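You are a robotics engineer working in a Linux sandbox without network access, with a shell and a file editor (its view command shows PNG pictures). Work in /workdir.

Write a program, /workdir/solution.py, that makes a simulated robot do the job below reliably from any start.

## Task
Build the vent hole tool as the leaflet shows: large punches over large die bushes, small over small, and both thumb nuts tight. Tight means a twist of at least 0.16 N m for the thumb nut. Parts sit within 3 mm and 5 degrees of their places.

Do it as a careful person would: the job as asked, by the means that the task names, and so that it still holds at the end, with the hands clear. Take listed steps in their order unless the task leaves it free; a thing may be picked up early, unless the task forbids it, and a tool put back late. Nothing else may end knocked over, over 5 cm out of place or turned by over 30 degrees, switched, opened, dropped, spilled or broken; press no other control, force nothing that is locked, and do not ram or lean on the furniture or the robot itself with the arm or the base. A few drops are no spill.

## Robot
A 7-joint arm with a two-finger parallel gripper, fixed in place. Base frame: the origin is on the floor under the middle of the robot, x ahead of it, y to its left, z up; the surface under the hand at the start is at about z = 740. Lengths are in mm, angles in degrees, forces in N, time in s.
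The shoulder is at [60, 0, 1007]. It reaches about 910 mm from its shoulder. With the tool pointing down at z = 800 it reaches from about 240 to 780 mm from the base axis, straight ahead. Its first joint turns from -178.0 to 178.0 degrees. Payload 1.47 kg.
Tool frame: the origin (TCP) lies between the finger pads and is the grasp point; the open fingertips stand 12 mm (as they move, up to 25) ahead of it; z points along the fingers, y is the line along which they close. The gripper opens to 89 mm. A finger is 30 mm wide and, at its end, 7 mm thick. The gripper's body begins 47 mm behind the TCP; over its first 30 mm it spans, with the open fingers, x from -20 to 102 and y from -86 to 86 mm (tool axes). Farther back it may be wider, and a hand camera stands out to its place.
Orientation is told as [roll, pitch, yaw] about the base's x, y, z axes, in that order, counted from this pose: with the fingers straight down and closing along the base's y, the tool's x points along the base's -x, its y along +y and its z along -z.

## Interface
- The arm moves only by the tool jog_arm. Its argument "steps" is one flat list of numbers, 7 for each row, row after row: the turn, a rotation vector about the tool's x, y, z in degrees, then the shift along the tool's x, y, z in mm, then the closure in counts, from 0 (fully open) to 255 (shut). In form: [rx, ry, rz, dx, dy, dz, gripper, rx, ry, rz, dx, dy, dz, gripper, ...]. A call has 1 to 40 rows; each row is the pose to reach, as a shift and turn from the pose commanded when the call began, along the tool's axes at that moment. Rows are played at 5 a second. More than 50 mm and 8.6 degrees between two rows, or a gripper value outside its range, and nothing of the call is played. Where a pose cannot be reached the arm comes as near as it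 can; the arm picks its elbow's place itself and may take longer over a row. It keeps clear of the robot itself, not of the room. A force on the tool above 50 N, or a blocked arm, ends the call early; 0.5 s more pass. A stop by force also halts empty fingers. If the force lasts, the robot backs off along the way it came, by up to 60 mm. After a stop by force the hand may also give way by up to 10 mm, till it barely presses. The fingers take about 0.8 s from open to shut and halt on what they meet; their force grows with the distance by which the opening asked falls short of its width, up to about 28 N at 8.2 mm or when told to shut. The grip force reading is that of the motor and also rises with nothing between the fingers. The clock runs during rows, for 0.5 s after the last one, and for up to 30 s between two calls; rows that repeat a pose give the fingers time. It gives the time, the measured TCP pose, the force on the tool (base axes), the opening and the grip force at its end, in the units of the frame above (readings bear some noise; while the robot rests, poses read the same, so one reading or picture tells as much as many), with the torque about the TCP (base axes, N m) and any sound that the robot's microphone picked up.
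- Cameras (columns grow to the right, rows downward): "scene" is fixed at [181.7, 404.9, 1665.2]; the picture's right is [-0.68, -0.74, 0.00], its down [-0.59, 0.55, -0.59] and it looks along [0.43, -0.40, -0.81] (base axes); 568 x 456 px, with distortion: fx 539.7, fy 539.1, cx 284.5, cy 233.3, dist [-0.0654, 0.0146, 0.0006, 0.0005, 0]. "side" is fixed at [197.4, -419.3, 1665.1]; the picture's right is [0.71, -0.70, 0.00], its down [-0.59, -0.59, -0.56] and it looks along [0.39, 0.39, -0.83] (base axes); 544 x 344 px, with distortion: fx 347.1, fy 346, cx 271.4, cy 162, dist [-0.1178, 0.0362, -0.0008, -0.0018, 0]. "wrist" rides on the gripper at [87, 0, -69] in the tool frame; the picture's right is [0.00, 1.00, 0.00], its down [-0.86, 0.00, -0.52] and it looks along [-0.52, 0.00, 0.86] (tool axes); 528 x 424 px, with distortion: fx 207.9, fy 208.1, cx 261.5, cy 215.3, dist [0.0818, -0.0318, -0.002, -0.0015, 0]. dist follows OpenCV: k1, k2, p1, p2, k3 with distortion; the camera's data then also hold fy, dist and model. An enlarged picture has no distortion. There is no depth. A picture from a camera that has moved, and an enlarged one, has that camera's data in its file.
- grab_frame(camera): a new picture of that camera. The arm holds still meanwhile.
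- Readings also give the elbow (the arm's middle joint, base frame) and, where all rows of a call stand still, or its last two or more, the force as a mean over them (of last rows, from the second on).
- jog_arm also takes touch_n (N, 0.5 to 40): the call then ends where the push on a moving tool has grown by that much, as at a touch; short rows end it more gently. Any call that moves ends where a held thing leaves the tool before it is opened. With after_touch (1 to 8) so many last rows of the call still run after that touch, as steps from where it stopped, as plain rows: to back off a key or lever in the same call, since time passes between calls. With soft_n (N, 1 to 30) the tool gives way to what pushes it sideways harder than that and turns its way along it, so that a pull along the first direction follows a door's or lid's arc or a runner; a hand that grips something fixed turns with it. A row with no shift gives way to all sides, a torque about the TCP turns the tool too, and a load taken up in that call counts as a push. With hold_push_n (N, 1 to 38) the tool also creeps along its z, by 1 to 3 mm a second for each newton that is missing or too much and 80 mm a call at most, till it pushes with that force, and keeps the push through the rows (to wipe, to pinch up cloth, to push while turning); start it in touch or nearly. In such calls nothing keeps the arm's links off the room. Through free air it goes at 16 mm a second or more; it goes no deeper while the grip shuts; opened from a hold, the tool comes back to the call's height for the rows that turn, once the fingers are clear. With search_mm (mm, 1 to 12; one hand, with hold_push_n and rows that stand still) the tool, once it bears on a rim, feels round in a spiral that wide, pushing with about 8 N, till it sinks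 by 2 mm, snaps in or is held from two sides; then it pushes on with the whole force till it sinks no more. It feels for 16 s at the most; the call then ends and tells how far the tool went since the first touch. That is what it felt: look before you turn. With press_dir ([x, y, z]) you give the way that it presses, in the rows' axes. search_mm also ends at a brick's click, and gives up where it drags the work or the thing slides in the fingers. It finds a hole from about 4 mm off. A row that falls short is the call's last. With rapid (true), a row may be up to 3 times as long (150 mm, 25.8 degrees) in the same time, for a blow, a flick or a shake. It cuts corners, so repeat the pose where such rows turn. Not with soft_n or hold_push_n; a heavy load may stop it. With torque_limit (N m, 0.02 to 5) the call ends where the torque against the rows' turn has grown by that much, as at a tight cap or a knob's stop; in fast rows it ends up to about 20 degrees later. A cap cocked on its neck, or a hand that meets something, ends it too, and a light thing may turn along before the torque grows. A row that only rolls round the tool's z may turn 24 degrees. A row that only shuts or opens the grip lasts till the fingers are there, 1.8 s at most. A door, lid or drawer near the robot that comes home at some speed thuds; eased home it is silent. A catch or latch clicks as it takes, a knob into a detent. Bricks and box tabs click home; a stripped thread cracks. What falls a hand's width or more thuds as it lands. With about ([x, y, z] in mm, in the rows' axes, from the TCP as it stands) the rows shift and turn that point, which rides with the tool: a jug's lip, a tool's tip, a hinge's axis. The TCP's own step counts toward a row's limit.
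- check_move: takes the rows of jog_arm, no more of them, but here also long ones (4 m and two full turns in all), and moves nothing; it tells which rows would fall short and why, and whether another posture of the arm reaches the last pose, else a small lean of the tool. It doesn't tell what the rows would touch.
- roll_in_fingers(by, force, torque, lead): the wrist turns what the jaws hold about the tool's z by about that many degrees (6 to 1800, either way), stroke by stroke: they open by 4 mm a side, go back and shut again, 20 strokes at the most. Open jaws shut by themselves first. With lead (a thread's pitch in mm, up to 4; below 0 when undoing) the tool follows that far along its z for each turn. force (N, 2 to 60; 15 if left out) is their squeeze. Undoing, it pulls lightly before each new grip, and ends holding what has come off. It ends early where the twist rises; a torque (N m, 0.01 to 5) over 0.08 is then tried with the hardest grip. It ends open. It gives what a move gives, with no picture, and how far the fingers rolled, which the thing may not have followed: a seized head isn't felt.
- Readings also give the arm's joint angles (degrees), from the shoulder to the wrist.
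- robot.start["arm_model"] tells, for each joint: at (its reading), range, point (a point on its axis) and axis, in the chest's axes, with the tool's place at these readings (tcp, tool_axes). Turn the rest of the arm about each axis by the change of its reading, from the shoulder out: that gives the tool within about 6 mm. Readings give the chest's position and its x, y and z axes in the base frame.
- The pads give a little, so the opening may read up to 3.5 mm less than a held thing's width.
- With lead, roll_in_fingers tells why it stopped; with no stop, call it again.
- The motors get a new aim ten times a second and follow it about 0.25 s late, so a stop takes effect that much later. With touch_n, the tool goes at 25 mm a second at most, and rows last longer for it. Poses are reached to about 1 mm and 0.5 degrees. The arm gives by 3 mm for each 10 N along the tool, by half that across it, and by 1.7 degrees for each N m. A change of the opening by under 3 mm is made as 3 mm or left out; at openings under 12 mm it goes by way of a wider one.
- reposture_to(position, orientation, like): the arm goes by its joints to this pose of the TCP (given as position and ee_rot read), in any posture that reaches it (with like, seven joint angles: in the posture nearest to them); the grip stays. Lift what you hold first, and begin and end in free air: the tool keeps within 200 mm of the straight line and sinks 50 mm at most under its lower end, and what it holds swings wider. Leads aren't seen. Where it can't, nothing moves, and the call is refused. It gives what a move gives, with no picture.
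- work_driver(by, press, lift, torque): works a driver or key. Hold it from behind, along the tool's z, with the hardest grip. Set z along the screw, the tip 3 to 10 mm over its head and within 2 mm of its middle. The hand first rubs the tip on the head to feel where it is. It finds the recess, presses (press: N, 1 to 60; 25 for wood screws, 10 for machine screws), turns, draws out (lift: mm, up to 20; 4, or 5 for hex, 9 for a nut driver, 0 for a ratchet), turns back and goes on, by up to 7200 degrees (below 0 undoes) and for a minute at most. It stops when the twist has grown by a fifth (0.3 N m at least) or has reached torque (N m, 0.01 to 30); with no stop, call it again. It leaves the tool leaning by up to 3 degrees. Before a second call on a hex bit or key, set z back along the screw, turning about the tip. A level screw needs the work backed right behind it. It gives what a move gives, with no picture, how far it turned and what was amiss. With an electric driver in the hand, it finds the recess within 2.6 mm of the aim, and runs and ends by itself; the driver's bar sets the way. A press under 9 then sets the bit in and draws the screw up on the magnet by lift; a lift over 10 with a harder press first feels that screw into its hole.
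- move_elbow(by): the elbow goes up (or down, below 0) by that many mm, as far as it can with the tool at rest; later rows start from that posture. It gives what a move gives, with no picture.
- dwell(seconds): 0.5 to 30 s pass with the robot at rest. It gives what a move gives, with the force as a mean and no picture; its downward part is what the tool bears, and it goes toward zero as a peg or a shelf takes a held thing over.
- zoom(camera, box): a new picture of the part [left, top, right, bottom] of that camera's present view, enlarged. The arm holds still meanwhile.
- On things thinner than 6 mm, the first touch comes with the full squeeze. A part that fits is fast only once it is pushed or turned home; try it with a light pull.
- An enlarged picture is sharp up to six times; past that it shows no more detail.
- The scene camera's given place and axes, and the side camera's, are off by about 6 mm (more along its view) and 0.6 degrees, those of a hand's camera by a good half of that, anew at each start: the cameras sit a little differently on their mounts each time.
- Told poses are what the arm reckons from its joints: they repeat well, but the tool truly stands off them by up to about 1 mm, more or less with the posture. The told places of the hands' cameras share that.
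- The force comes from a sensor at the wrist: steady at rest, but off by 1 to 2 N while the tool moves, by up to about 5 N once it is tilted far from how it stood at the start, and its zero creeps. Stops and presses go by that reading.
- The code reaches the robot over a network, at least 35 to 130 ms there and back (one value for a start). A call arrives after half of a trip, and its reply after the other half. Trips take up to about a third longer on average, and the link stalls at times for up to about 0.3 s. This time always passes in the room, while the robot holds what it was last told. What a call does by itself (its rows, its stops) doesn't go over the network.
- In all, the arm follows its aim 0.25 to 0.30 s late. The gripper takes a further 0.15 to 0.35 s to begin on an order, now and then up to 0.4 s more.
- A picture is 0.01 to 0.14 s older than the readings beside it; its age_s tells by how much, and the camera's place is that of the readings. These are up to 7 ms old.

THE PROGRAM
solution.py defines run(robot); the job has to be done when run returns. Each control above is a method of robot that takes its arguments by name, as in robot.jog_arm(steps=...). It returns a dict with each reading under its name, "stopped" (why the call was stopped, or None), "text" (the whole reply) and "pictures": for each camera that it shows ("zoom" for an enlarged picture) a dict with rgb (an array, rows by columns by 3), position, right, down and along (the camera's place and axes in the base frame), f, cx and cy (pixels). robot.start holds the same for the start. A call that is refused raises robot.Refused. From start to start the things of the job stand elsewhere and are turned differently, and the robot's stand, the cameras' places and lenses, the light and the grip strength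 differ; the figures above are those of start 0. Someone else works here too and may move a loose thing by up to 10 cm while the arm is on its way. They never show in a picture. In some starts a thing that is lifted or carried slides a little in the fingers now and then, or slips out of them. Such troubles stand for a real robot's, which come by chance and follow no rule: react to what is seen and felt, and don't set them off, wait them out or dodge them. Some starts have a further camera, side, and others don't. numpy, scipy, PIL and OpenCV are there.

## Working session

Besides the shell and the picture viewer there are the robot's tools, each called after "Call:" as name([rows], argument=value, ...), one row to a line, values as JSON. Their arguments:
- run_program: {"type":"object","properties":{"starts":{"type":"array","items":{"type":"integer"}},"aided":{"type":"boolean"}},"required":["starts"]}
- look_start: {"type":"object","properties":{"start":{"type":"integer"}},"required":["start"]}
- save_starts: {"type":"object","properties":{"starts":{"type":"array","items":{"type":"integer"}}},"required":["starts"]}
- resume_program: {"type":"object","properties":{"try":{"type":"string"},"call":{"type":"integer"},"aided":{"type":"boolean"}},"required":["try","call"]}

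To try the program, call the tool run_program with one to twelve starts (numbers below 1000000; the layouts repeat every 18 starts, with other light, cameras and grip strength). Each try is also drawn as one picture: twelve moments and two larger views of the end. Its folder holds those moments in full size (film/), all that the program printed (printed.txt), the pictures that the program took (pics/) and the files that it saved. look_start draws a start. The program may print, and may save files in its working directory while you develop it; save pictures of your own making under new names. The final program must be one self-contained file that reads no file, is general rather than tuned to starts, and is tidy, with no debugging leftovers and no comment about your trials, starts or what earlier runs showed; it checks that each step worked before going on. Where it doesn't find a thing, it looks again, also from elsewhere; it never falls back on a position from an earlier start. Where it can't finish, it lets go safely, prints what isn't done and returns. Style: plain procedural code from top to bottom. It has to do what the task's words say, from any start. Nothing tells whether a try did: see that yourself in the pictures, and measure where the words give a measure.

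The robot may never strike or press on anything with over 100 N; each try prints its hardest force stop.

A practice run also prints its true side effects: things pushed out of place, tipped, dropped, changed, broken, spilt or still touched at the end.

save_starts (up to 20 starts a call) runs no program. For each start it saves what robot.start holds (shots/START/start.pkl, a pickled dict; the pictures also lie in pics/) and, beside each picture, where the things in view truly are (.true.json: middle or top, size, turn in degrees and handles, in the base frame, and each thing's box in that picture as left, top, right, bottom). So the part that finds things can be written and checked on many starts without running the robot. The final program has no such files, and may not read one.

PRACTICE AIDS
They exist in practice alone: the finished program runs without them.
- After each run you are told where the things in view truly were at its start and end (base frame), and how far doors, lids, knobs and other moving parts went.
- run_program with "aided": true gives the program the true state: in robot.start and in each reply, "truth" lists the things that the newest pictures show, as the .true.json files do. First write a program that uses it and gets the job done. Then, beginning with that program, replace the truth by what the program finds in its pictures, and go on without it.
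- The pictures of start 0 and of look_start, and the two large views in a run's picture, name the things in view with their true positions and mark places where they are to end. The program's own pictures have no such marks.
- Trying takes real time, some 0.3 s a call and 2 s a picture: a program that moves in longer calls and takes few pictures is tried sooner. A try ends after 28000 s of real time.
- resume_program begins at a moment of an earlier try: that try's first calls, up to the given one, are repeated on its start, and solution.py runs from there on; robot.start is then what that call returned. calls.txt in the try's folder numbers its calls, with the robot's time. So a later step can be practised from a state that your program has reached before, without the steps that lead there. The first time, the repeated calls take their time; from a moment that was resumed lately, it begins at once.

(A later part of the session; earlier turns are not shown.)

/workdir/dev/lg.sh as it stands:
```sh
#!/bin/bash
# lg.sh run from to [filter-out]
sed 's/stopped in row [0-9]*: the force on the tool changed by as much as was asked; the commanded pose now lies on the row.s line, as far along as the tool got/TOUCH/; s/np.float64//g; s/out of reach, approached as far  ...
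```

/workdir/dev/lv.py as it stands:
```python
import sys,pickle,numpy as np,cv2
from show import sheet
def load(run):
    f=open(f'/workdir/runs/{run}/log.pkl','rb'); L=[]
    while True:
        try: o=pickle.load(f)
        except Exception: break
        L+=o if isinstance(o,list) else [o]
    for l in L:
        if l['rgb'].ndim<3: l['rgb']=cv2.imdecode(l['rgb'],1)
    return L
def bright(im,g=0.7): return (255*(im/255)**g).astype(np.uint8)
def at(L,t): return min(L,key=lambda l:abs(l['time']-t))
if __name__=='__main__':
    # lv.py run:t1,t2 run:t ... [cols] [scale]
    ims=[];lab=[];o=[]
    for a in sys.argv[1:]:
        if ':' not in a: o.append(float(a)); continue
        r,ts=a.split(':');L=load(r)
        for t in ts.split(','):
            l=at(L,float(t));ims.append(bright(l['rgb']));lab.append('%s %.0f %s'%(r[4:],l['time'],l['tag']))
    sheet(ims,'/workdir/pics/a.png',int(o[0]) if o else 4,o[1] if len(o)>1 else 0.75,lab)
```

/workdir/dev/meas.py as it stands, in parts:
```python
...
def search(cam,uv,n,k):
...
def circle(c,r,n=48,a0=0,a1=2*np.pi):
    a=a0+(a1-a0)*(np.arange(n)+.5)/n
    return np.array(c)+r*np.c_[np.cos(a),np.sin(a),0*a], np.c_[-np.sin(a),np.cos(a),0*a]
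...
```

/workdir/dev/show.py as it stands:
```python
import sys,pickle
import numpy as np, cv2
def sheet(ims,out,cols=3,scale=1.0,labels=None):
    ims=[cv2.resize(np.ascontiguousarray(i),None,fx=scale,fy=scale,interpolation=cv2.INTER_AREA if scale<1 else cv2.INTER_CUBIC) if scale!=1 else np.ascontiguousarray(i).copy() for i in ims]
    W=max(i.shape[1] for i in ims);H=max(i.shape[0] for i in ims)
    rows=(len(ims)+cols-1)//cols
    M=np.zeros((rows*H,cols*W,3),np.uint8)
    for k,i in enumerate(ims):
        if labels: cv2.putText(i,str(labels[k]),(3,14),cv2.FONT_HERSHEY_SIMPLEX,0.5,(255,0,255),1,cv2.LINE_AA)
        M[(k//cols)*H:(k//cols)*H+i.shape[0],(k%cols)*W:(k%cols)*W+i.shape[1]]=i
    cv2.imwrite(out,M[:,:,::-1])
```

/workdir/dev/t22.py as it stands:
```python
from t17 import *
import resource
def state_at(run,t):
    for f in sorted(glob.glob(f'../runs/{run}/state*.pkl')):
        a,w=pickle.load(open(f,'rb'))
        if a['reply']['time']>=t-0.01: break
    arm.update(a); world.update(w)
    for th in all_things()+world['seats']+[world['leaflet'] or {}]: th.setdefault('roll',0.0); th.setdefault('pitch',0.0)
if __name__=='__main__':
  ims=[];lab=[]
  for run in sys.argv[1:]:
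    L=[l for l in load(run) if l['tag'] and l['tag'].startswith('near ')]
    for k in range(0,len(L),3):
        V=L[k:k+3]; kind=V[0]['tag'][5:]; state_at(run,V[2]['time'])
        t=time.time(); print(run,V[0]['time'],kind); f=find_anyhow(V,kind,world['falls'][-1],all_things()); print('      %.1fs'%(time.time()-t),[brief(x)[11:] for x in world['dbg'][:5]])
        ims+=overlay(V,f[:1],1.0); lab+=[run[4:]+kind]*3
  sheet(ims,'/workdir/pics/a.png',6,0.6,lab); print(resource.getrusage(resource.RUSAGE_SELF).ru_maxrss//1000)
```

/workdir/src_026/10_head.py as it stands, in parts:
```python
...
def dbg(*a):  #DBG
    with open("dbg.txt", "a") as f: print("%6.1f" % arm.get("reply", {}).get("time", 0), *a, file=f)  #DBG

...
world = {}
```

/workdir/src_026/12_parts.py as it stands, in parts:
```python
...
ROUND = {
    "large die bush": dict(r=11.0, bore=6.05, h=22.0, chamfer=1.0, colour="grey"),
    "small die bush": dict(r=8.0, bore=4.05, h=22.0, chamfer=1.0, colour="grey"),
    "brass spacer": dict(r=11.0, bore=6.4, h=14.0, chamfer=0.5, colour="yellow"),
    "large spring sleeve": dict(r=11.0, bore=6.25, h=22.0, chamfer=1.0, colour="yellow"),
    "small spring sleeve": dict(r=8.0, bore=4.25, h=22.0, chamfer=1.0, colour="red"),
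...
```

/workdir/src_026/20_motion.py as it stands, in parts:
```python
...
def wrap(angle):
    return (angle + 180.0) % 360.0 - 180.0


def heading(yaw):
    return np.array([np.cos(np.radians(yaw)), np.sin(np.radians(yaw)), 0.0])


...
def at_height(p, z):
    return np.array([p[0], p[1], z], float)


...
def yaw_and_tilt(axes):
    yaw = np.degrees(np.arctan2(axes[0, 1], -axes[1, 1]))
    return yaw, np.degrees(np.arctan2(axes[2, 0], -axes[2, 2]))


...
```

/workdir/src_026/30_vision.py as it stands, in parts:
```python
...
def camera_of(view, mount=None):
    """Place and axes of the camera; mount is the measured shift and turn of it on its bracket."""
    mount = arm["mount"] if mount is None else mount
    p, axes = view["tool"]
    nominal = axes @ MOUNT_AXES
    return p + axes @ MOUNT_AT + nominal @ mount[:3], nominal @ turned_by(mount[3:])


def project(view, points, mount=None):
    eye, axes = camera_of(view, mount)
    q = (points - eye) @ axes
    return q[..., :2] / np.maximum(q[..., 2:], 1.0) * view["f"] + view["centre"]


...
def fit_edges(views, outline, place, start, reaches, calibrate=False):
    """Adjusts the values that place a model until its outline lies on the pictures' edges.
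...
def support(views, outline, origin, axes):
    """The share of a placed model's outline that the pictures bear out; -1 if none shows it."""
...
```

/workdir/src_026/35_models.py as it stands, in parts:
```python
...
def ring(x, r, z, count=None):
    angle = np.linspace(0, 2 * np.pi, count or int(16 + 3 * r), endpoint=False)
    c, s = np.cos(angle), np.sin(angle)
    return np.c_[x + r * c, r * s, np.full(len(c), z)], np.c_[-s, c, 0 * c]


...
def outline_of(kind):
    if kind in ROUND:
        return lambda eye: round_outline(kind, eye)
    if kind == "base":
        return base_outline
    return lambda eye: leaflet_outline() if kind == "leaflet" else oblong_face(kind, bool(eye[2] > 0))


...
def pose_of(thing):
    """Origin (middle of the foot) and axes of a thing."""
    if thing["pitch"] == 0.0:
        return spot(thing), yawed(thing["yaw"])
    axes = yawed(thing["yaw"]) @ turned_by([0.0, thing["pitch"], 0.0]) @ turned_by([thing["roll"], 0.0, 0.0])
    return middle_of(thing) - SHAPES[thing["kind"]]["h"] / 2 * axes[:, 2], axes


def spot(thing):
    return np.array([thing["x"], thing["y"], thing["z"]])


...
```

```bash
cd /workdir; W=200 dev/lg.sh 026_start59 50 198 stock; W=200 dev/lg.sh 026_start54 570 600; cd dev; python3 - <<'EOF'
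from lv import *
L=load('026_start59'); print([(l['time'],l['tag']) for l in L if 90<l['time']<226])
EOF
```

```text
  61.9  look small die bush 429.8,179.4,740.0 y0.0 s0.55 -> small die bush 429.2,178.3,740.0 y0.0 s0.82 ['small punch 431.4,179.3,740.0 y0.0 s0.74']
  61.9 STEP 0 small die bush try 1 call 39
  63.0  look small die bush 429.2,178.3,740.0 y0.0 s0.82 -> small die bush 429.5,178.3,740.0 y0.0 s0.83 ['small punch 431.6,179.3,740.0 y0.0 s0.75']
  66.7  grasp room 6.0 cost 0.0 turn 0 tilt 0 slide 0 z 14.0 True
  66.7  hover [ 7.41 -1.84  0.  ] yaw 0.0 s0.00
  66.7 STEP 0 small die bush try 2 call 44
  83.5 oblong rack [(670, -339, 90, 0.85), (670, -339, 270, 0.53), (669, -383, 90, 0.32), (669, -385, 270, 0.5), (670, -296, 90, 0.24), (670, -293, 270, 0.45)]
  83.5 oblong punch guide [(580, 298, 85, 0.53), (580, 298, 265, 0.66), (586, 366, 85, 0.32), (586, 364, 265, 0.35), (574, 230, 85, 0.39), (574, 232, 265, 0.44)]
  83.5 oblong striker bar [(698, 71, 88, 0.88), (698, 71, 268, 0.88), (680, 74, 256, 0.27), (720, 68, 73, 0.26)]
  83.5 seek small die bush [' 380.9,240.7,740.0 y0.0 s0.55', ' 431.0,-463.0,740.0 y36.0 P90 s0.43', ' 485.0,-670.0,740.0 y168.0 P90 s0.36', ' 741.5,575.0,740.0 y0.0 P90 s0.35']
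 101.4  look small die bush 380.9,240.7,740.0 y0.0 s0.55 -> small die bush 380.7,239.4,740.0 y0.0 s0.83 ['small punch 382.7,240.4,740.0 y0.0 s0.71']
 101.4 STEP 0 small die bush try 3 call 71
 102.5  look small die bush 380.7,239.4,740.0 y0.0 s0.83 -> small die bush 380.6,239.6,740.0 y0.0 s0.85 ['small punch 382.6,240.8,740.0 y0.0 s0.73']
 106.2  grasp room 6.0 cost 0.0 turn 0 tilt 0 slide 0 z 14.0 True
 106.2  hover [0.67 0.36 0.  ] yaw 0.0 s0.71
 110.5  taken gap 15.2 force 21.0 err [0.27 0.05 0.09]
 110.5    in hand [0.33] s0.80
 115.8  held [-0.02] s0.87 [-0.02 -0.08] s0.87 gap 15.2 force 21.1
 117.2   lined up [ 0.24 -0.05  2.3 ] yaw 0 0.0 j3 16
 119.2   down 0 [ 0.14  0.25 10.3 ] [0.1, 0.2, 0.2]
 121.6   down 1 [ 0.47  0.45 -0.3 ] [-1.3, 0.3, 4.5]
 125.7  seated None [0.43 0.3  0.  ] s0.92
 125.7 STEP 1 large die bush try 1 call 90
 130.8  look large die bush 695.4,-139.9,740.0 y0.0 s0.70 -> large die bush 695.3,-141.4,740.0 y0.0 s0.77 ['large die bush 695.3,-141.4,740.0 y0.0 s0.77']
 134.3  grasp room 6.0 cost 0.0 turn 0 tilt 0 slide 0 z 14.0 True
 134.3  hover [ 0.65 -0.29  0.  ] yaw 0.0 s0.71
 138.7  taken gap 21.7 force 20.9 err [0.26 0.44 0.02]
 138.7    in hand [0.91] s0.65
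 143.5  held [0.08] s0.67 [0.02 0.8 ] s0.67 gap 21.7 force 20.8
 144.9   lined up [-0.4   0.03  2.9 ] yaw -150 0.0 j3 -10
 146.9   down 0 [ 0.56 -0.63 10.6 ] [0.1, -0.3, 1.1]
 149.1   down 1 [ 1.19 -0.68  9.01] [0.9, -0.1, 0.6]
 152.8   down 2 [ 1.66 -1.72  8.2 ] [0.9, -0.2, 1.7]
 156.5   down 3 [ 1.11 -0.63  8.7 ] [0.7, -1.0, 1.4]
 160.3   down 4 [ 1.78 -1.92  8.21] [0.4, -1.3, 1.6]
 164.0   down 5 [ 0.98 -1.02  8.01] [0.5, -0.1, 1.6]
 167.8   down 6 [ 1.76 -1.97  7.41] [-0.8, -1.8, 1.7]
 171.4   down 7 [ 0.77 -0.87  8.2 ] [0.6, -0.4, 1.8]
 175.3   down 8 [ 0.94 -0.75  8.01] [0.3, -1.7, 1.8]
 179.3   down 9 [ 1.01 -1.6   7.4 ] [0.8, 0.4, 1.6]
 183.1  held [-9.68] s0.12 [-11.32   8.68] s0.23 gap 21.3 force 20.5
 184.5   lined up [ 0.05 -0.64  3.2 ] yaw -150 0.0 j3 -10
 187.0   down 0 [ 0.9  -1.15  7.71] [1.1, -1.2, 1.1]
 188.8   down 1 [ 0.9  -1.15  7.71] [0.5, -0.9, 2.4]
 192.7   down 2 [ 1.91 -2.79  6.81] [1.4, -1.7, 1.3]
 196.0   down 3 [ 0.51 -0.58  8.21] [1.1, -0.8, 1.2]
 571.0  upright [13.9, 37.5, 15.3, 86.0, -15.6, 33.3, 9.4]
 575.5  grasp room 6.0 cost 8.0 turn -110 tilt -20 slide 12 z 2.9 False
 575.5  hover [-0.    0.25  0.  ] yaw 0.0 s0.90
 579.5  taken gap 34.1 force 28.5 err [-0.24 -0.04  0.14]
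 579.5    in hand [-0.01] s0.75
 583.8  held [-0.32] s0.77 [-1.01  0.61] s0.76 gap 34.1 force 27.6
 587.5  set down striker bar 653.2,289.3,740.0 y-34.0 s0.00 [0.04 0.1  0.2 ] tilt -20
 591.0 STEP 15 striker bar try 2 call 409
 594.8  look striker bar 653.2,289.3,740.0 y-34.0 s1.00 -> striker bar 653.4,289.8,740.0 y145.9 s0.92 ['striker bar 653.4,289.8,740.0 y-34.1 s0.92']
 600.0  grasp room 6.0 cost 0.0 turn 120 tilt 0 slide 0 z 2.0 True
 600.0  hover [-0.33  0.1   0.  ] yaw 0.0 s0.91
[(101.4, 'look small die bush'), (102.5, 'look small die bush'), (106.2, 'hover small die bush'), (110.5, 'taken small die bush'), (115.8, 'held small die bush'), (125.7, 'seated small die bush'), (130.8, 'look large die bush'), (134.3, 'hover large die bush'), (138.7, 'taken large die bush'), (143.5, 'held large die bush'), (183.1, 'held large die bush'), (218.8, 'seated large die bush'), (221.4, 'seated large die bush'), (225.0, 'seated large die bush')]
```

```bash
cd /workdir/dev; cat > t33.py <<'EOF'
from t22 import *
run=sys.argv[1]; L=load(run); ims=[];lab=[]
for t in map(float,sys.argv[2].split(',')):
    state_at(run,t); v=min(L,key=lambda l:abs(l['time']-t))
    im=cv2.resize(bright(v['rgb']),None,fx=1.5,fy=1.5)
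    items=[(outline_of('base'),*pose_of(world['base']),(255,0,0))]
    if v['held']:
        kind,o,A=v['held']; p,T=v['tool']; items.append((outline_of(kind),p+T@o,T@A,(0,255,0))); print(t,o)
    for out,o,A,col in items:
        pts,_=out((camera_of(v)[0]-o)@A)
        for u in project(v,o+pts@A.T): cv2.circle(im,tuple(np.int32(np.round((u+0.5)*1.5-0.5))),1,col,-1)
    ims.append(im); lab.append('%.0f %s'%(v['time'],v['tag']))
sheet(ims,'/workdir/pics/a.png',2,1.0,lab)
EOF
python3 t33.py 026_start59 138.7,143.5,183.1,115.8
```

```text
138.7 [-0.1  0.  39. ]
143.5 [ 0.81 -0.   39.  ]
183.1 [ 0.81 -0.   39.  ]
115.8 [ 0.01  0.   38.9 ]
```

View /workdir/pics/a.png

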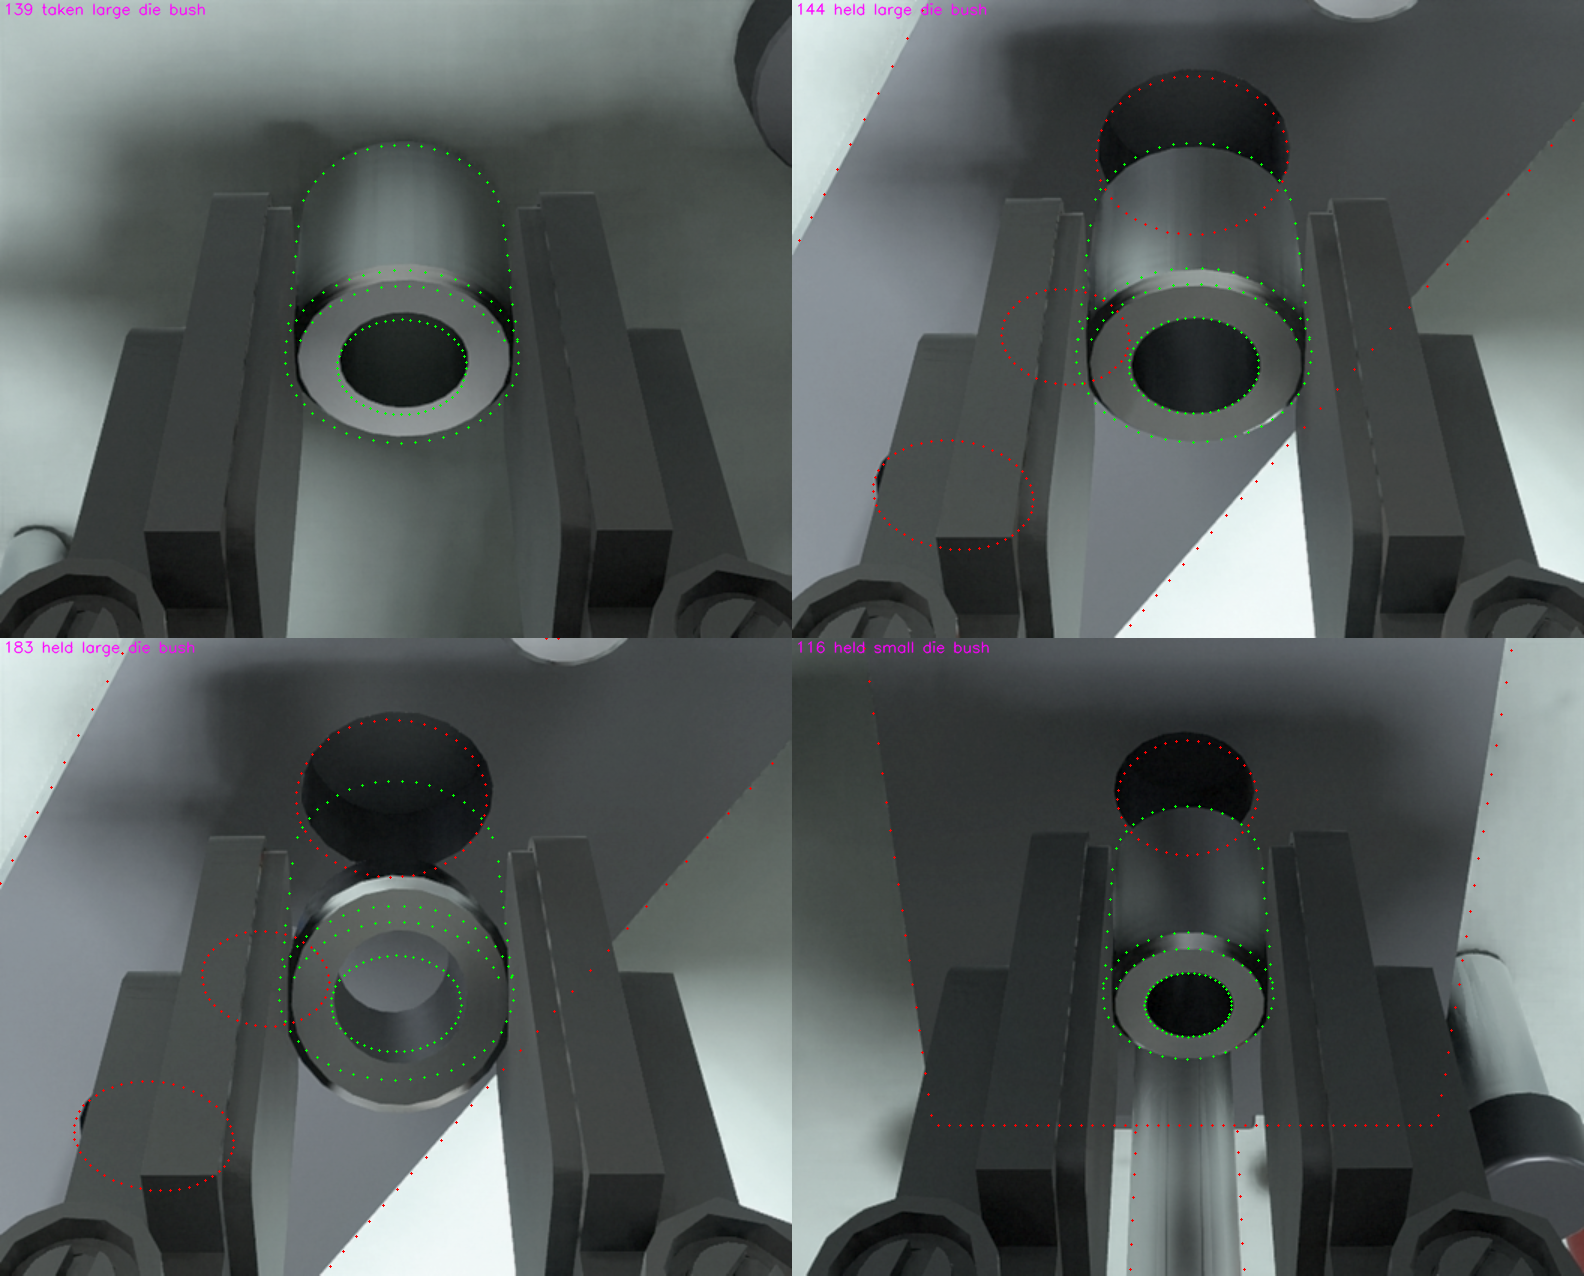

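```bash
cd /workdir/dev; cat > t34.py <<'EOF'
import re,glob,collections,sys
st=collections.defaultdict(list)
for d in sorted(sum((glob.glob('../runs/%s*'%a) for a in sys.argv[1:]),[])):
    kind=None;cur=None
    for l in open(d+'/dbg.txt'):
        m=re.search(r'STEP \d+ ([a-z ]+) try',l)
        if m: kind=m[1].replace('large ','').replace('small ','')
        m=re.search(r'  down (\d+)',l)
        if m:
            if m[1]=='0': st[kind].append([d[8:],l[:6],0])
            st[kind][-1][2]=int(m[1])
for k,v in st.items(): print(k,sorted(collections.Counter(x[2] for x in v).items()),[tuple(x) for x in v if x[2]>=2])
EOF
python3 t34.py 021 026; cat > t35.py <<'EOF'
# pocket offset in the 'held' picture (tool frame) vs in-hand offset
from t22 import *
import re
for d in sorted(sum((glob.glob('../runs/%s*'%a) for a in sys.argv[1:]),[])):
    run=d[8:]; L=[l for l in load(run) if l['tag'] and l['tag'].startswith('held') and 'bush' in l['tag']]
    txt=open(d+'/dbg.txt').read().split('\n'); out=[]
    for v in L:
        state_at(run,v['time']); p,T=v['tool']; kind,o,A=v['held']; foot=p+T@o
        seat=min(world['seats'],key=lambda s:np.linalg.norm((spot(s)-foot)[:2])+100*(s['kind']!=kind))
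        if np.linalg.norm((spot(seat)-foot)[:2])>3: continue
        pts,tan=ring(0.0,ROUND[kind]['r']+0.1,0.0,80); yaw=yaw_and_tilt(T)[0]
        keep=pts@heading(yaw)>-1.0; rim=lambda eye:(pts[keep],tan[keep]); c=at_height(spot(seat),762.)
        val=fit_edges([v],rim,lambda x:(c+x[0]*T[:,0]+x[1]*T[:,1],np.eye(3)),np.zeros(2),(2.0,1.0,0.5))
        s=support([v],rim,c+val[0]*T[:,0]+val[1]*T[:,1],np.eye(3))
        downs=[l for l in txt if '  down ' in l and 0<float(l[:6])-v['time']<8]
        e=np.array([float(x) for x in re.search(r'\[(.*?)\]',downs[-1])[1].split()]) if downs else np.zeros(3)
        out.append('%+.1f %+.1f s%.1f y%4d h%+.1f n%d e%+.1f %+.1f'%(*val,s,wrap(yaw-seat['yaw']),o[0],len(downs),*(e@T)[:2]))
    print(run[-2:],' | '.join(out[:4]))
EOF
python3 t35.py 026 021
```

```text
die bush [(0, 79), (1, 12), (3, 3), (5, 1), (8, 2), (9, 2)] [('021_start36', '  76.3', 3), ('021_start40', ' 130.2', 5), ('021_start42', ' 101.2', 3), ('021_start47', ' 169.9', 9), ('021_start47', ' 323.5', 8), ('021_start47', ' 434.5', 3), ('026_start59', ' 146.9', 9), ('026_start59', ' 187.0', 8)]
brass spacer [(0, 46)] []
punch guide [(0, 23), (9, 1)] [('021_start38', ' 524.0', 9)]
spring sleeve [(0, 92), (3, 1)] [('021_start41', ' 629.4', 3)]
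punch [(0, 88), (1, 1)] []
striker bar [(0, 20)] []
buffer ring [(0, 40), (1, 1)] []
thumb nut [(0, 36), (1, 2), (3, 1)] [('021_start42', '1145.7', 3)]
36 -0.5 +0.2 s1.0 y -29 h-6.8 n2 e-0.5 +0.1 | -0.4 -0.0 s1.0 y -29 h-0.4 n2 e-0.2 +0.6 | -0.3 -0.2 s0.9 y-179 h+0.0 n1 e-0.2 -0.4 | -0.3 +0.1 s0.8 y-179 h-0.4 n1 e-0.3 -0.3
37 -0.4 +0.6 s1.0 y   0 h-0.1 n1 e-0.0 +0.3 | -0.6 -0.0 s0.7 y-149 h-0.0 n1 e-0.6 -0.3 | -0.4 +0.1 s0.9 y-179 h-0.5 n1 e-0.5 +0.3 | -0.5 -0.1 s0.7 y-179 h-0.0 n1 e-0.3 -0.5
38 -0.5 +0.1 s1.0 y  -7 h-0.9 n1 e-0.2 +0.4 | -0.2 +0.0 s0.7 y-149 h-0.0 n1 e-0.1 -0.4 | -0.2 +0.1 s1.0 y-172 h+0.3 n1 e+0.0 -0.4 | -0.2 +0.1 s0.9 y 179 h-0.2 n1 e-0.0 -0.3
39 +0.1 -0.1 s0.9 y   0 h-0.5 n2 e+0.4 +0.2 | -0.1 -0.3 s0.8 y-157 h-0.1 n1 e-0.0 -0.5 | +0.0 +0.1 s0.8 y 179 h+0.0 n1 e-0.3 -0.3 | -0.0 +0.1 s0.6 y 179 h-0.2 n2 e+0.2 -0.2
40 +0.4 +0.2 s1.0 y   0 h+0.4 n1 e+0.3 +0.7 | +0.3 -0.1 s0.8 y-157 h-0.2 n1 e-0.0 -0.6 | +0.3 -0.1 s1.0 y-172 h+0.4 n2 e-0.1 +0.4 | +0.3 -0.1 s1.0 y-179 h+0.4 n2 e-0.1 +0.4
41 +0.3 +0.5 s0.9 y   0 h+0.4 n1 e+0.1 +0.3 | -0.7 -0.1 s0.7 y-149 h+0.1 n2 e-0.5 -0.7 | -0.6 +0.2 s0.9 y-179 h-0.8 n1 e-1.0 +0.4 | -0.4 +0.2 s0.7 y-179 h-0.2 n1 e-0.1 -0.1
42 -0.6 +0.3 s1.0 y   0 h-0.3 n1 e-0.5 +0.5 | -0.4 +0.2 s1.0 y -30 h-0.1 n2 e+0.2 +0.3 | -0.1 -0.3 s0.9 y-179 h-0.7 n1 e-0.3 -0.3 | -0.3 +0.1 s0.7 y-179 h-0.1 n1 e-0.3 -0.2
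43 +0.6 +0.1 s0.9 y   0 h+0.5 n1 e+0.5 +0.6 | +0.5 +0.1 s1.0 y -22 h+0.1 n1 e+0.0 +0.2 | +0.2 +0.1 s1.0 y-179 h+0.0 n1 e-0.0 -0.8 | +0.3 -0.4 s0.9 y-179 h+2.7 n2 e+0.4 -0.3
44 +0.2 +0.1 s1.0 y   0 h+0.2 n1 e+0.3 +0.5 | +0.6 +0.0 s0.9 y   0 h+6.2 n1 e+0.3 +0.3 | +0.6 +0.3 s0.9 y-172 h+0.8 n2 e+0.0 -0.3 | +0.5 +0.3 s0.8 y-179 h+0.0 n1 e-0.0 -0.1
45 +0.7 -0.0 s1.0 y   0 h+0.1 n1 e+0.8 +0.1 | +0.6 -0.2 s1.0 y -22 h+0.3 n1 e+0.5 +0.4 | +0.8 -0.0 s0.9 y-172 h+0.3 n1 e+0.2 +0.4 | +0.5 -0.0 s0.7 y-179 h+0.5 n1 e+0.3 +0.1
46 +0.3 +0.2 s0.9 y   0 h-0.1 n1 e-0.1 +0.1 | +0.2 +0.2 s0.9 y -37 h-2.9 n1 e+0.3 +0.1 | +0.1 -0.2 s1.0 y-172 h+0.3 n1 e-0.2 -0.6 | +0.0 +0.1 s1.0 y-179 h-0.3 n1 e-0.1 -0.6
47 -0.7 +0.4 s0.9 y   0 h-0.7 n2 e+0.7 +0.2 | -0.8 +0.3 s0.9 y   0 h-0.7 n0 e+0.0 +0.0 | -0.5 +0.4 s0.9 y   0 h-1.0 n2 e+0.4 +0.8 | -0.7 +0.1 s0.8 y-142 h+4.8 n2 e-0.4 -0.8
48 -0.6 +0.2 s0.9 y   0 h+0.4 n1 e+0.2 +0.7 | +0.2 +0.2 s0.9 y   0 h+0.4 n1 e+0.2 +0.7 | +0.4 +0.0 s0.7 y-149 h+0.3 n1 e+0.1 -0.1 | +0.4 -0.4 s0.9 y-172 h+0.2 n1 e+0.4 +0.2
49 +0.6 +0.4 s0.9 y   0 h+0.2 n1 e+0.0 +0.2 | +0.7 -0.2 s0.8 y-149 h+0.7 n1 e+0.3 -0.1 | +0.6 +0.2 s1.0 y-172 h+0.7 n1 e+0.1 -0.6 | +0.4 +0.0 s0.9 y 179 h-0.1 n1 e+0.3 -0.3
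50 +0.8 +0.0 s0.9 y   0 h-0.1 n1 e+0.3 +0.1 | +0.4 +0.3 s1.0 y -22 h-0.1 n1 e+0.4 +0.2 | +0.4 +0.3 s1.0 y-172 h+0.6 n1 e+0.0 -0.3 | +0.2 +0.1 s0.9 y-179 h+0.3 n1 e-0.0 -0.3
51 +0.0 +0.3 s1.0 y   0 h+0.0 n1 e+0.0 +0.5 | -0.2 +0.1 s0.8 y-150 h+0.3 n1 e+0.4 -0.7 | -0.3 -0.3 s0.9 y-172 h+0.4 n1 e-0.4 -0.5 | -0.4 -0.2 s0.9 y-179 h+0.3 n1 e+0.0 -0.3
52 +0.7 -0.3 s0.9 y   0 h-0.0 n1 e+0.1 +0.5 | +0.3 +0.1 s0.7 y-149 h-0.0 n1 e+0.7 -0.6 | +0.4 -0.1 s0.9 y-172 h+0.8 n2 e-0.1 -0.4 | +0.1 +0.0 s0.8 y-179 h+0.3 n1 e+0.2 -0.3
53 -0.2 +0.3 s1.0 y   0 h-0.4 n1 e-0.1 +0.8 | -0.2 +0.3 s1.0 y -30 h-0.4 n1 e+0.4 -0.3 | +0.0 +0.1 s0.9 y-172 h+0.1 n1 e-0.5 -0.2 | -0.4 +0.1 s0.8 y-179 h+0.2 n1 e-0.1 -0.3
54 +0.2 +0.2 s0.9 y -29 h-5.4 n1 e-0.0 +0.4 | +0.2 -0.0 s0.9 y-150 h+0.2 n1 e-0.2 -0.3 | +0.4 +0.0 s1.0 y-179 h-0.5 n1 e+0.1 -0.4 | +0.5 +0.2 s1.0 y 179 h-0.0 n1 e+0.2 -0.3
55 -0.2 +0.5 s0.9 y   0 h+0.6 n1 e+0.3 +0.5 | +0.2 -0.0 s0.7 y-157 h-0.3 n1 e+0.6 -0.1 | +0.2 +0.3 s0.9 y-179 h-0.4 n1 e+0.1 -0.3 | +0.3 +0.4 s0.7 y-179 h-0.6 n1 e-0.0 -0.5
56 +0.4 -0.1 s1.0 y   0 h-0.0 n1 e+0.3 +0.6 | +0.2 +0.1 s0.8 y-149 h+0.2 n1 e+0.3 -0.4 | +0.3 +0.1 s0.9 y-179 h+0.2 n1 e+0.2 -0.4 | +0.4 +0.2 s0.7 y-179 h+0.3 n1 e+0.0 -0.2
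57 +0.3 +0.2 s1.0 y   0 h-0.2 n1 e-0.2 +0.9 | +0.5 -0.0 s0.8 y-157 h+0.5 n1 e+0.2 -0.3 | +0.3 +0.0 s0.9 y-179 h+0.0 n2 e+0.4 -0.4 | +0.6 +0.2 s0.8 y 179 h+0.5 n1 e-0.1 -0.2
58 +0.5 +0.0 s1.0 y   0 h-0.1 n2 e+0.4 +0.5 | +0.6 +0.1 s0.7 y-149 h+0.3 n1 e+0.4 -0.4 | +0.8 +0.0 s0.9 y-172 h+0.4 n2 e+0.4 -0.3 | +0.5 +0.1 s0.7 y 179 h+0.6 n1 e+0.2 -0.3
59 +1.1 -0.4 s1.0 y   0 h+0.0 n2 e+0.4 +0.5 | +0.9 +0.2 s0.9 y-149 h+0.8 n2 e+1.2 -0.7 | +1.0 +0.7 s0.9 y-149 h+0.8 n2 e+1.4 -0.2 | +0.5 +0.3 s0.8 y-149 h-0.2 n1 e+0.1 -0.2
```

```bash
cd /workdir; W=120 dev/lg.sh 021_start38 512 570; W=120 dev/lg.sh 021_start41 620 645;  W=120 dev/lg.sh 021_start42 1135 1160; W=120 dev/lg.sh 021_start47 160 215; python3 - <<'EOF'
import re,glob
out=[]
for d in sorted(glob.glob('runs/02[16]*')):
    kind=None
    for l in open(d+'/dbg.txt'):
        m=re.search(r'STEP \d+ ([a-z ]+) try',l)
        if m: kind=m[1]
        m=re.search(r' held \[.*?\] s(\S+) \[.*?\] s(\S+)',l)
        if m and max(float(m[1]),float(m[2]))<0.45 and kind!='buffer ring': print(d[5:],kind,l.strip()[:90])
EOF
```

```text
 517.1  held [0.09] s0.59 [ 0.01 -0.49] s0.59 gap 42.1 force 21.0
 518.7   lined up [ 0.12 -0.03  2.9 ] yaw 0 0.0 j3 28
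 524.0   down 0 [ 0.32 -0.18  4.8 ] [-0.3, 0.2, -1.7]
 525.9   down 1 [ 0.32 -0.28  4.8 ] [-0.4, 0.5, -2.3]
 529.9   down 2 [0.07 0.02 4.8 ] [-0.7, -0.7, -1.8]
 533.7   down 3 [ 0.42 -0.08  4.6 ] [-0.4, -0.3, -2.0]
 537.7   down 4 [0.12 0.22 4.6 ] [0.0, 0.1, -2.1]
 541.5   down 5 [0.22 0.22 4.6 ] [-0.5, 0.3, -2.5]
 545.4   down 6 [0.22 0.08 4.7 ] [-0.7, -1.1, -1.9]
 549.4   down 7 [ 0.62 -0.88  5.  ] [-1.5, 0.3, -1.7]
 554.0   down 8 [-0.48 -1.08  4.6 ] [0.1, 0.9, -2.0]
 557.8   down 9 [0.42 0.12 4.8 ] [0.1, -0.4, -2.6]
 563.4  held [-4.5] s0.63 [-4.59 -0.25] s0.63 gap 42.1 force 20.8
 563.4  SLID [-4.5]
 564.4  held [-0.02] s0.63 [-0.09 -0.3 ] s0.62 gap 42.1 force 20.9
 565.9   lined up [0.02 0.22 2.6 ] yaw 0 0.0 j3 27
 626.2  held [0.04] s0.54 [ 0.06 -0.19] s0.54 gap 15.9 force 28.1
 627.6   lined up [0.83 0.78 3.  ] yaw 0 0.0 j3 47
 629.4   down 0 [1.09 0.38 2.4 ] [-0.5, 0.0, -0.2]
 631.1   down 1 [1.03 0.48 2.  ] [0.0, 0.6, 0.1]
 634.5   down 2 [1.59 1.58 2.5 ] [0.0, 0.4, -0.1]
 638.0   down 3 [ 1.35 -0.78 -0.2 ] [-0.3, 0.1, 3.2]
 641.7  seated None [ 1.2  -0.53  0.  ] s0.72
 641.7 STEP 11 small punch try 3 call 427
1138.3  taken gap 28.4 force 28.1 err [0.07 0.14 0.35]
1138.3    in hand [-0.64] s0.76
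1142.4  held [0.23] s0.66 [ 0.23 -0.94] s0.77 gap 28.4 force 27.6
1143.8   lined up [0.01 0.09 3.5 ] yaw -68 0.0 j3 -0
1145.7   down 0 [-0.09 -0.01  5.5 ] [-0.8, -0.8, 0.1]
1147.4   down 1 [-0.19 -0.01  4.9 ] [-0.5, -0.6, -0.2]
1151.0   down 2 [1.31 0.69 6.  ] [-0.6, -0.4, 1.1]
1154.9   down 3 [-0.99 -0.51  0.9 ] [-2.7, -1.6, 5.7]
 166.6  held [0.02] s0.73 [-0.    0.52] s0.75 gap 15.2 force 28.5
 167.9   lined up [-0.17 -0.23  3.1 ] yaw 0 0.0 j3 18
 169.9   down 0 [ 1.09  0.57 11.9 ] [-0.1, 0.0, 0.8]
 171.6   down 1 [ 0.23  0.67 11.5 ] [-0.6, -0.2, 1.2]
 175.3   down 2 [ 0.29  0.97 11.3 ] [-0.2, -0.1, 0.5]
 179.0   down 3 [ 1.19 -0.73 11.1 ] [0.1, 0.2, 0.8]
 182.6   down 4 [-0.91 -0.19 11.1 ] [0.2, -0.1, 1.0]
 186.1   down 5 [ 1.39  0.77 11.  ] [-0.5, 0.2, 1.0]
 189.8   down 6 [-0.67  1.77 11.3 ] [-0.1, 0.0, 1.1]
 193.3   down 7 [ 1.13 -1.23 10.7 ] [-0.9, 0.1, 0.9]
 197.1   down 8 [-0.37 -1.33 10.4 ] [-0.2, 0.0, 0.6]
 200.7   down 9 [ 1.29  2.17 10.8 ] [-0.8, 0.0, 1.1]
 204.6  held [0.86] s0.27 [1.19 7.98] s0.65 gap 15.2 force 28.2
 204.6  SLID [1.19 7.98]
 204.6   no fitting plan -7.777443351059028
 209.4  held [-0.04] s0.58 [ 0.07 -1.01] s0.61 gap 15.2 force 28.3
 213.9  set down small die bush 710.0,114.6,740.0 y190.0 s0.00 [0.51 0.04 1.07] tilt -8
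021_start38 large die bush 312.2  held [-0.12] s0.43 [-0.27  0.49] s0.44 gap 21.9 force 21.7
021_start38 small punch 873.2  held [8.17] s0.34 [7.98 0.37] s0.33 gap 41.3 force 20.3
021_start38 small punch 875.0  held [0.89] s0.33 [ 8.88 38.35] s0.41 gap 41.3 force 21.0
021_start41 small punch 1248.4  held [0.21] s0.28 [0.09 2.65] s0.42 gap 22.5 force 2.3
021_start41 small punch 1249.5  held [-0.] s0.39 [-0.06 -0.32] s0.38 gap 22.5 force 1.9
021_start41 small punch 1286.2  held [-0.18] s0.25 [-0.16  2.32] s0.37 gap 21.6 force 3.7
021_start41 small punch 1287.2  held [0.03] s0.37 [0.03 0.07] s0.37 gap 21.6 force 3.6
021_start42 punch guide 361.1  held [0.39] s0.29 [ 0.46 -0.07] s0.29 gap 42.0 force 27.9
021_start44 small die bush 201.7  held [2.66] s0.30 [3.38 2.93] s0.30 gap 22.4 force 27.8
021_start44 small die bush 202.6  held [0.04] s0.30 [ 2.67 12.32] s0.29 gap 22.4 force 28.1
021_start46 punch guide 390.2  held [1.35] s0.23 [ 1.78 -0.53] s0.27 gap 42.0 force 27.7
021_start46 striker bar 795.2  held [-0.07] s0.28 [0.19 2.12] s0.40 gap 21.6 force 3.2
021_start46 striker bar 796.1  held [0.] s0.42 [-0.02 -0.05] s0.41 gap 21.6 force 3.3
021_start47 brass spacer 1109.0  held [-0.21] s0.40 [-0.01  1.91] s0.41 gap 22.8 force 1.4
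026_start56 large die bush 156.4  held [-0.06] s0.42 [-0.09  0.11] s0.42 gap 22.1 force 27.5
026_start59 large die bush 183.1  held [-9.68] s0.12 [-11.32   8.68] s0.23 gap 21.3 force 20.5
```

```bash
cd /workdir/dev; grep -n "blocked" ../runs/0[12]*/dbg.txt | cut -c1-260; sed -n '320,330p;362,372p' ../runs/026_start57/calls.txt | cut -c1-200; cat > fk.py <<'EOF'
import pickle,numpy as np
from scipy.spatial.transform import Rotation as R
M=pickle.load(open('/workdir/shots/0/start.pkl','rb'))['arm_model']
J=M['joints'] if 'joints' in M else M
def fk(q):
    pts=[np.array(j['point'],float) for j in J]+[np.array(M['tcp'],float)]; ax=[np.array(j['axis'],float) for j in J]
    for i in range(7):
        r=R.from_rotvec(ax[i]*np.radians(q[i]-J[i]['at']))
        for k in range(i+1,8): pts[k]=pts[i]+r.apply(pts[k]-pts[i])
        for k in range(i+1,7): ax[k]=r.apply(ax[k])
    return np.array(pts)+[0,0,1007],np.array(ax)
if __name__=='__main__':
    np.set_printoptions(precision=2,suppress=True)
    print(M.keys()); p,a=fk([-31.0, 81.6, 69.6, 95.5, -27.1, 29.4, -71.5]); print(p,a)
    from lv import load
    for l in load('026_start57'):
        if 445<l['time']<520 and l['tag']!='survey': print(l['time'],l['tag'],l['joints'])
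EOF
python3 fk.py
```

```text
../runs/026_start57/dbg.txt:135: 454.9    stop: stopped in row 7: the arm was blocked; the commanded pose is now the measured one [ 2.4   3.67 25.67] [-0.4, -0.5, -2.5] [-31.0, 81.6, 69.6, 95.5, -27.1, 29.4, -71.5]
320 441.2 s zoom
321 442.7 s jog_arm
322 442.8 s zoom
323 447.1 s jog_arm
324 447.2 s zoom
325 450.2 s jog_arm
326 453.1 s jog_arm
327 454.9 s jog_arm
328 456.4 s jog_arm
329 459.2 s jog_arm
330 460.1 s reposture_to
362 497.9 s jog_arm
363 498.0 s zoom
364 500.0 s jog_arm
365 500.1 s zoom
366 502.9 s jog_arm
367 505.8 s jog_arm
368 508.2 s jog_arm
369 509.2 s jog_arm
370 510.7 s jog_arm
371 512.3 s jog_arm
372 516.1 s jog_arm
dict_keys(['at', 'range', 'point', 'axis', 'slides', 'tcp', 'tool_axes'])Traceback (most recent call last):
  File "/workdir/dev/fk.py", line 14, in <module>
    print(M.keys()); p,a=fk([-31.0, 81.6, 69.6, 95.5, -27.1, 29.4, -71.5]); print(p,a)
                         ~~^^^^^^^^^^^^^^^^^^^^^^^^^^^^^^^^^^^^^^^^^^^^^^^
  File "/workdir/dev/fk.py", line 6, in fk
    pts=[np.array(j['point'],float) for j in J]+[np.array(M['tcp'],float)]; ax=[np.array(j['axis'],float) for j in J]
                  ~^^^^^^^^^
TypeError: string indices must be integers, not 'str'
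```

```bash
cd /workdir/dev; sed -i "s/^J=.*/J=[dict(at=a,point=p,axis=x) for a,p,x in zip(M['at'],M['point'],M['axis'])]/" fk.py; python3 fk.py; python3 - <<'EOF'
import pickle; M=pickle.load(open('/workdir/shots/0/start.pkl','rb'))['arm_model']; print(M)
EOF
```

```text
dict_keys(['at', 'range', 'point', 'axis', 'slides', 'tcp', 'tool_axes'])
[[  60.      0.   1007.  ]
 [  60.      0.   1007.  ]
 [ 308.43 -149.28 1049.88]
 [ 336.05 -108.52 1031.68]
 [ 557.14  139.58  918.15]
 [ 557.14  139.58  918.15]
 [ 626.45  235.63  884.29]
 [ 623.61  358.9   799.22]] [[ 0.    0.    1.  ]
 [ 0.52  0.86  0.  ]
 [ 0.85 -0.51  0.15]
 [ 0.06  0.37  0.93]
 [ 0.44  0.82 -0.36]
 [-0.35  0.53  0.77]
 [-0.02  0.82 -0.57]]
447.1 look brass spacer [18.4, 18.7, 14.4, 118.6, -16.1, 10.5, 12.1]
492.2 look brass spacer [17.5, -2.2, -20.7, 145.6, -4.1, 3.5, 3.0]
496.3 look brass spacer [35.0, 23.4, -1.5, 106.6, 1.2, 25.3, -1.0]
497.9 look brass spacer [34.8, 18.7, -1.4, 117.7, 1.5, 10.7, -1.2]
500.0 look brass spacer [35.2, 18.1, -1.7, 118.8, 1.2, 10.3, -0.7]
516.1 held brass spacer [34.9, 54.8, 19.8, 69.3, -51.7, 76.5, -54.7]
{'at': [-86.8, -55.36, 46.84, 112.82, 38.92, 107.53, 137.93], 'range': [[-175.0, 175.0], [-116.0, 118.0], [-175.0, 175.0], [-3.0, 181.0], [-175.0, 175.0], [-95.0, 178.0], [-175.0, 175.0]], 'point': [[60.0, 0.0, 0.0], [60.0, 0.0, 0.0], [46.6, 240.7, 166.5], [85.9, 222.4, 196.1], [348.1, 51.9, 355.8], [348.1, 51.9, 355.8], [404.2, 1.1, 258.6]], 'axis': [[0.0, 0.0, 1.0], [0.9984, 0.0557, 0.0], [-0.0459, 0.8215, 0.5684], [0.6599, 0.4521, -0.6002], [0.7091, -0.6389, 0.2983], [0.6696, 0.7428, -0.0007], [-0.0028, 0.0015, -1.0]], 'slides': [False, False, False, False, False, False, False], 'tcp': [403.8, 1.3, 108.8], 'tool_axes': [[-1.0, -0.0006, 0.0028], [-0.0006, 1.0, 0.0015], [-0.0028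, 0.0015, -1.0]]}
```

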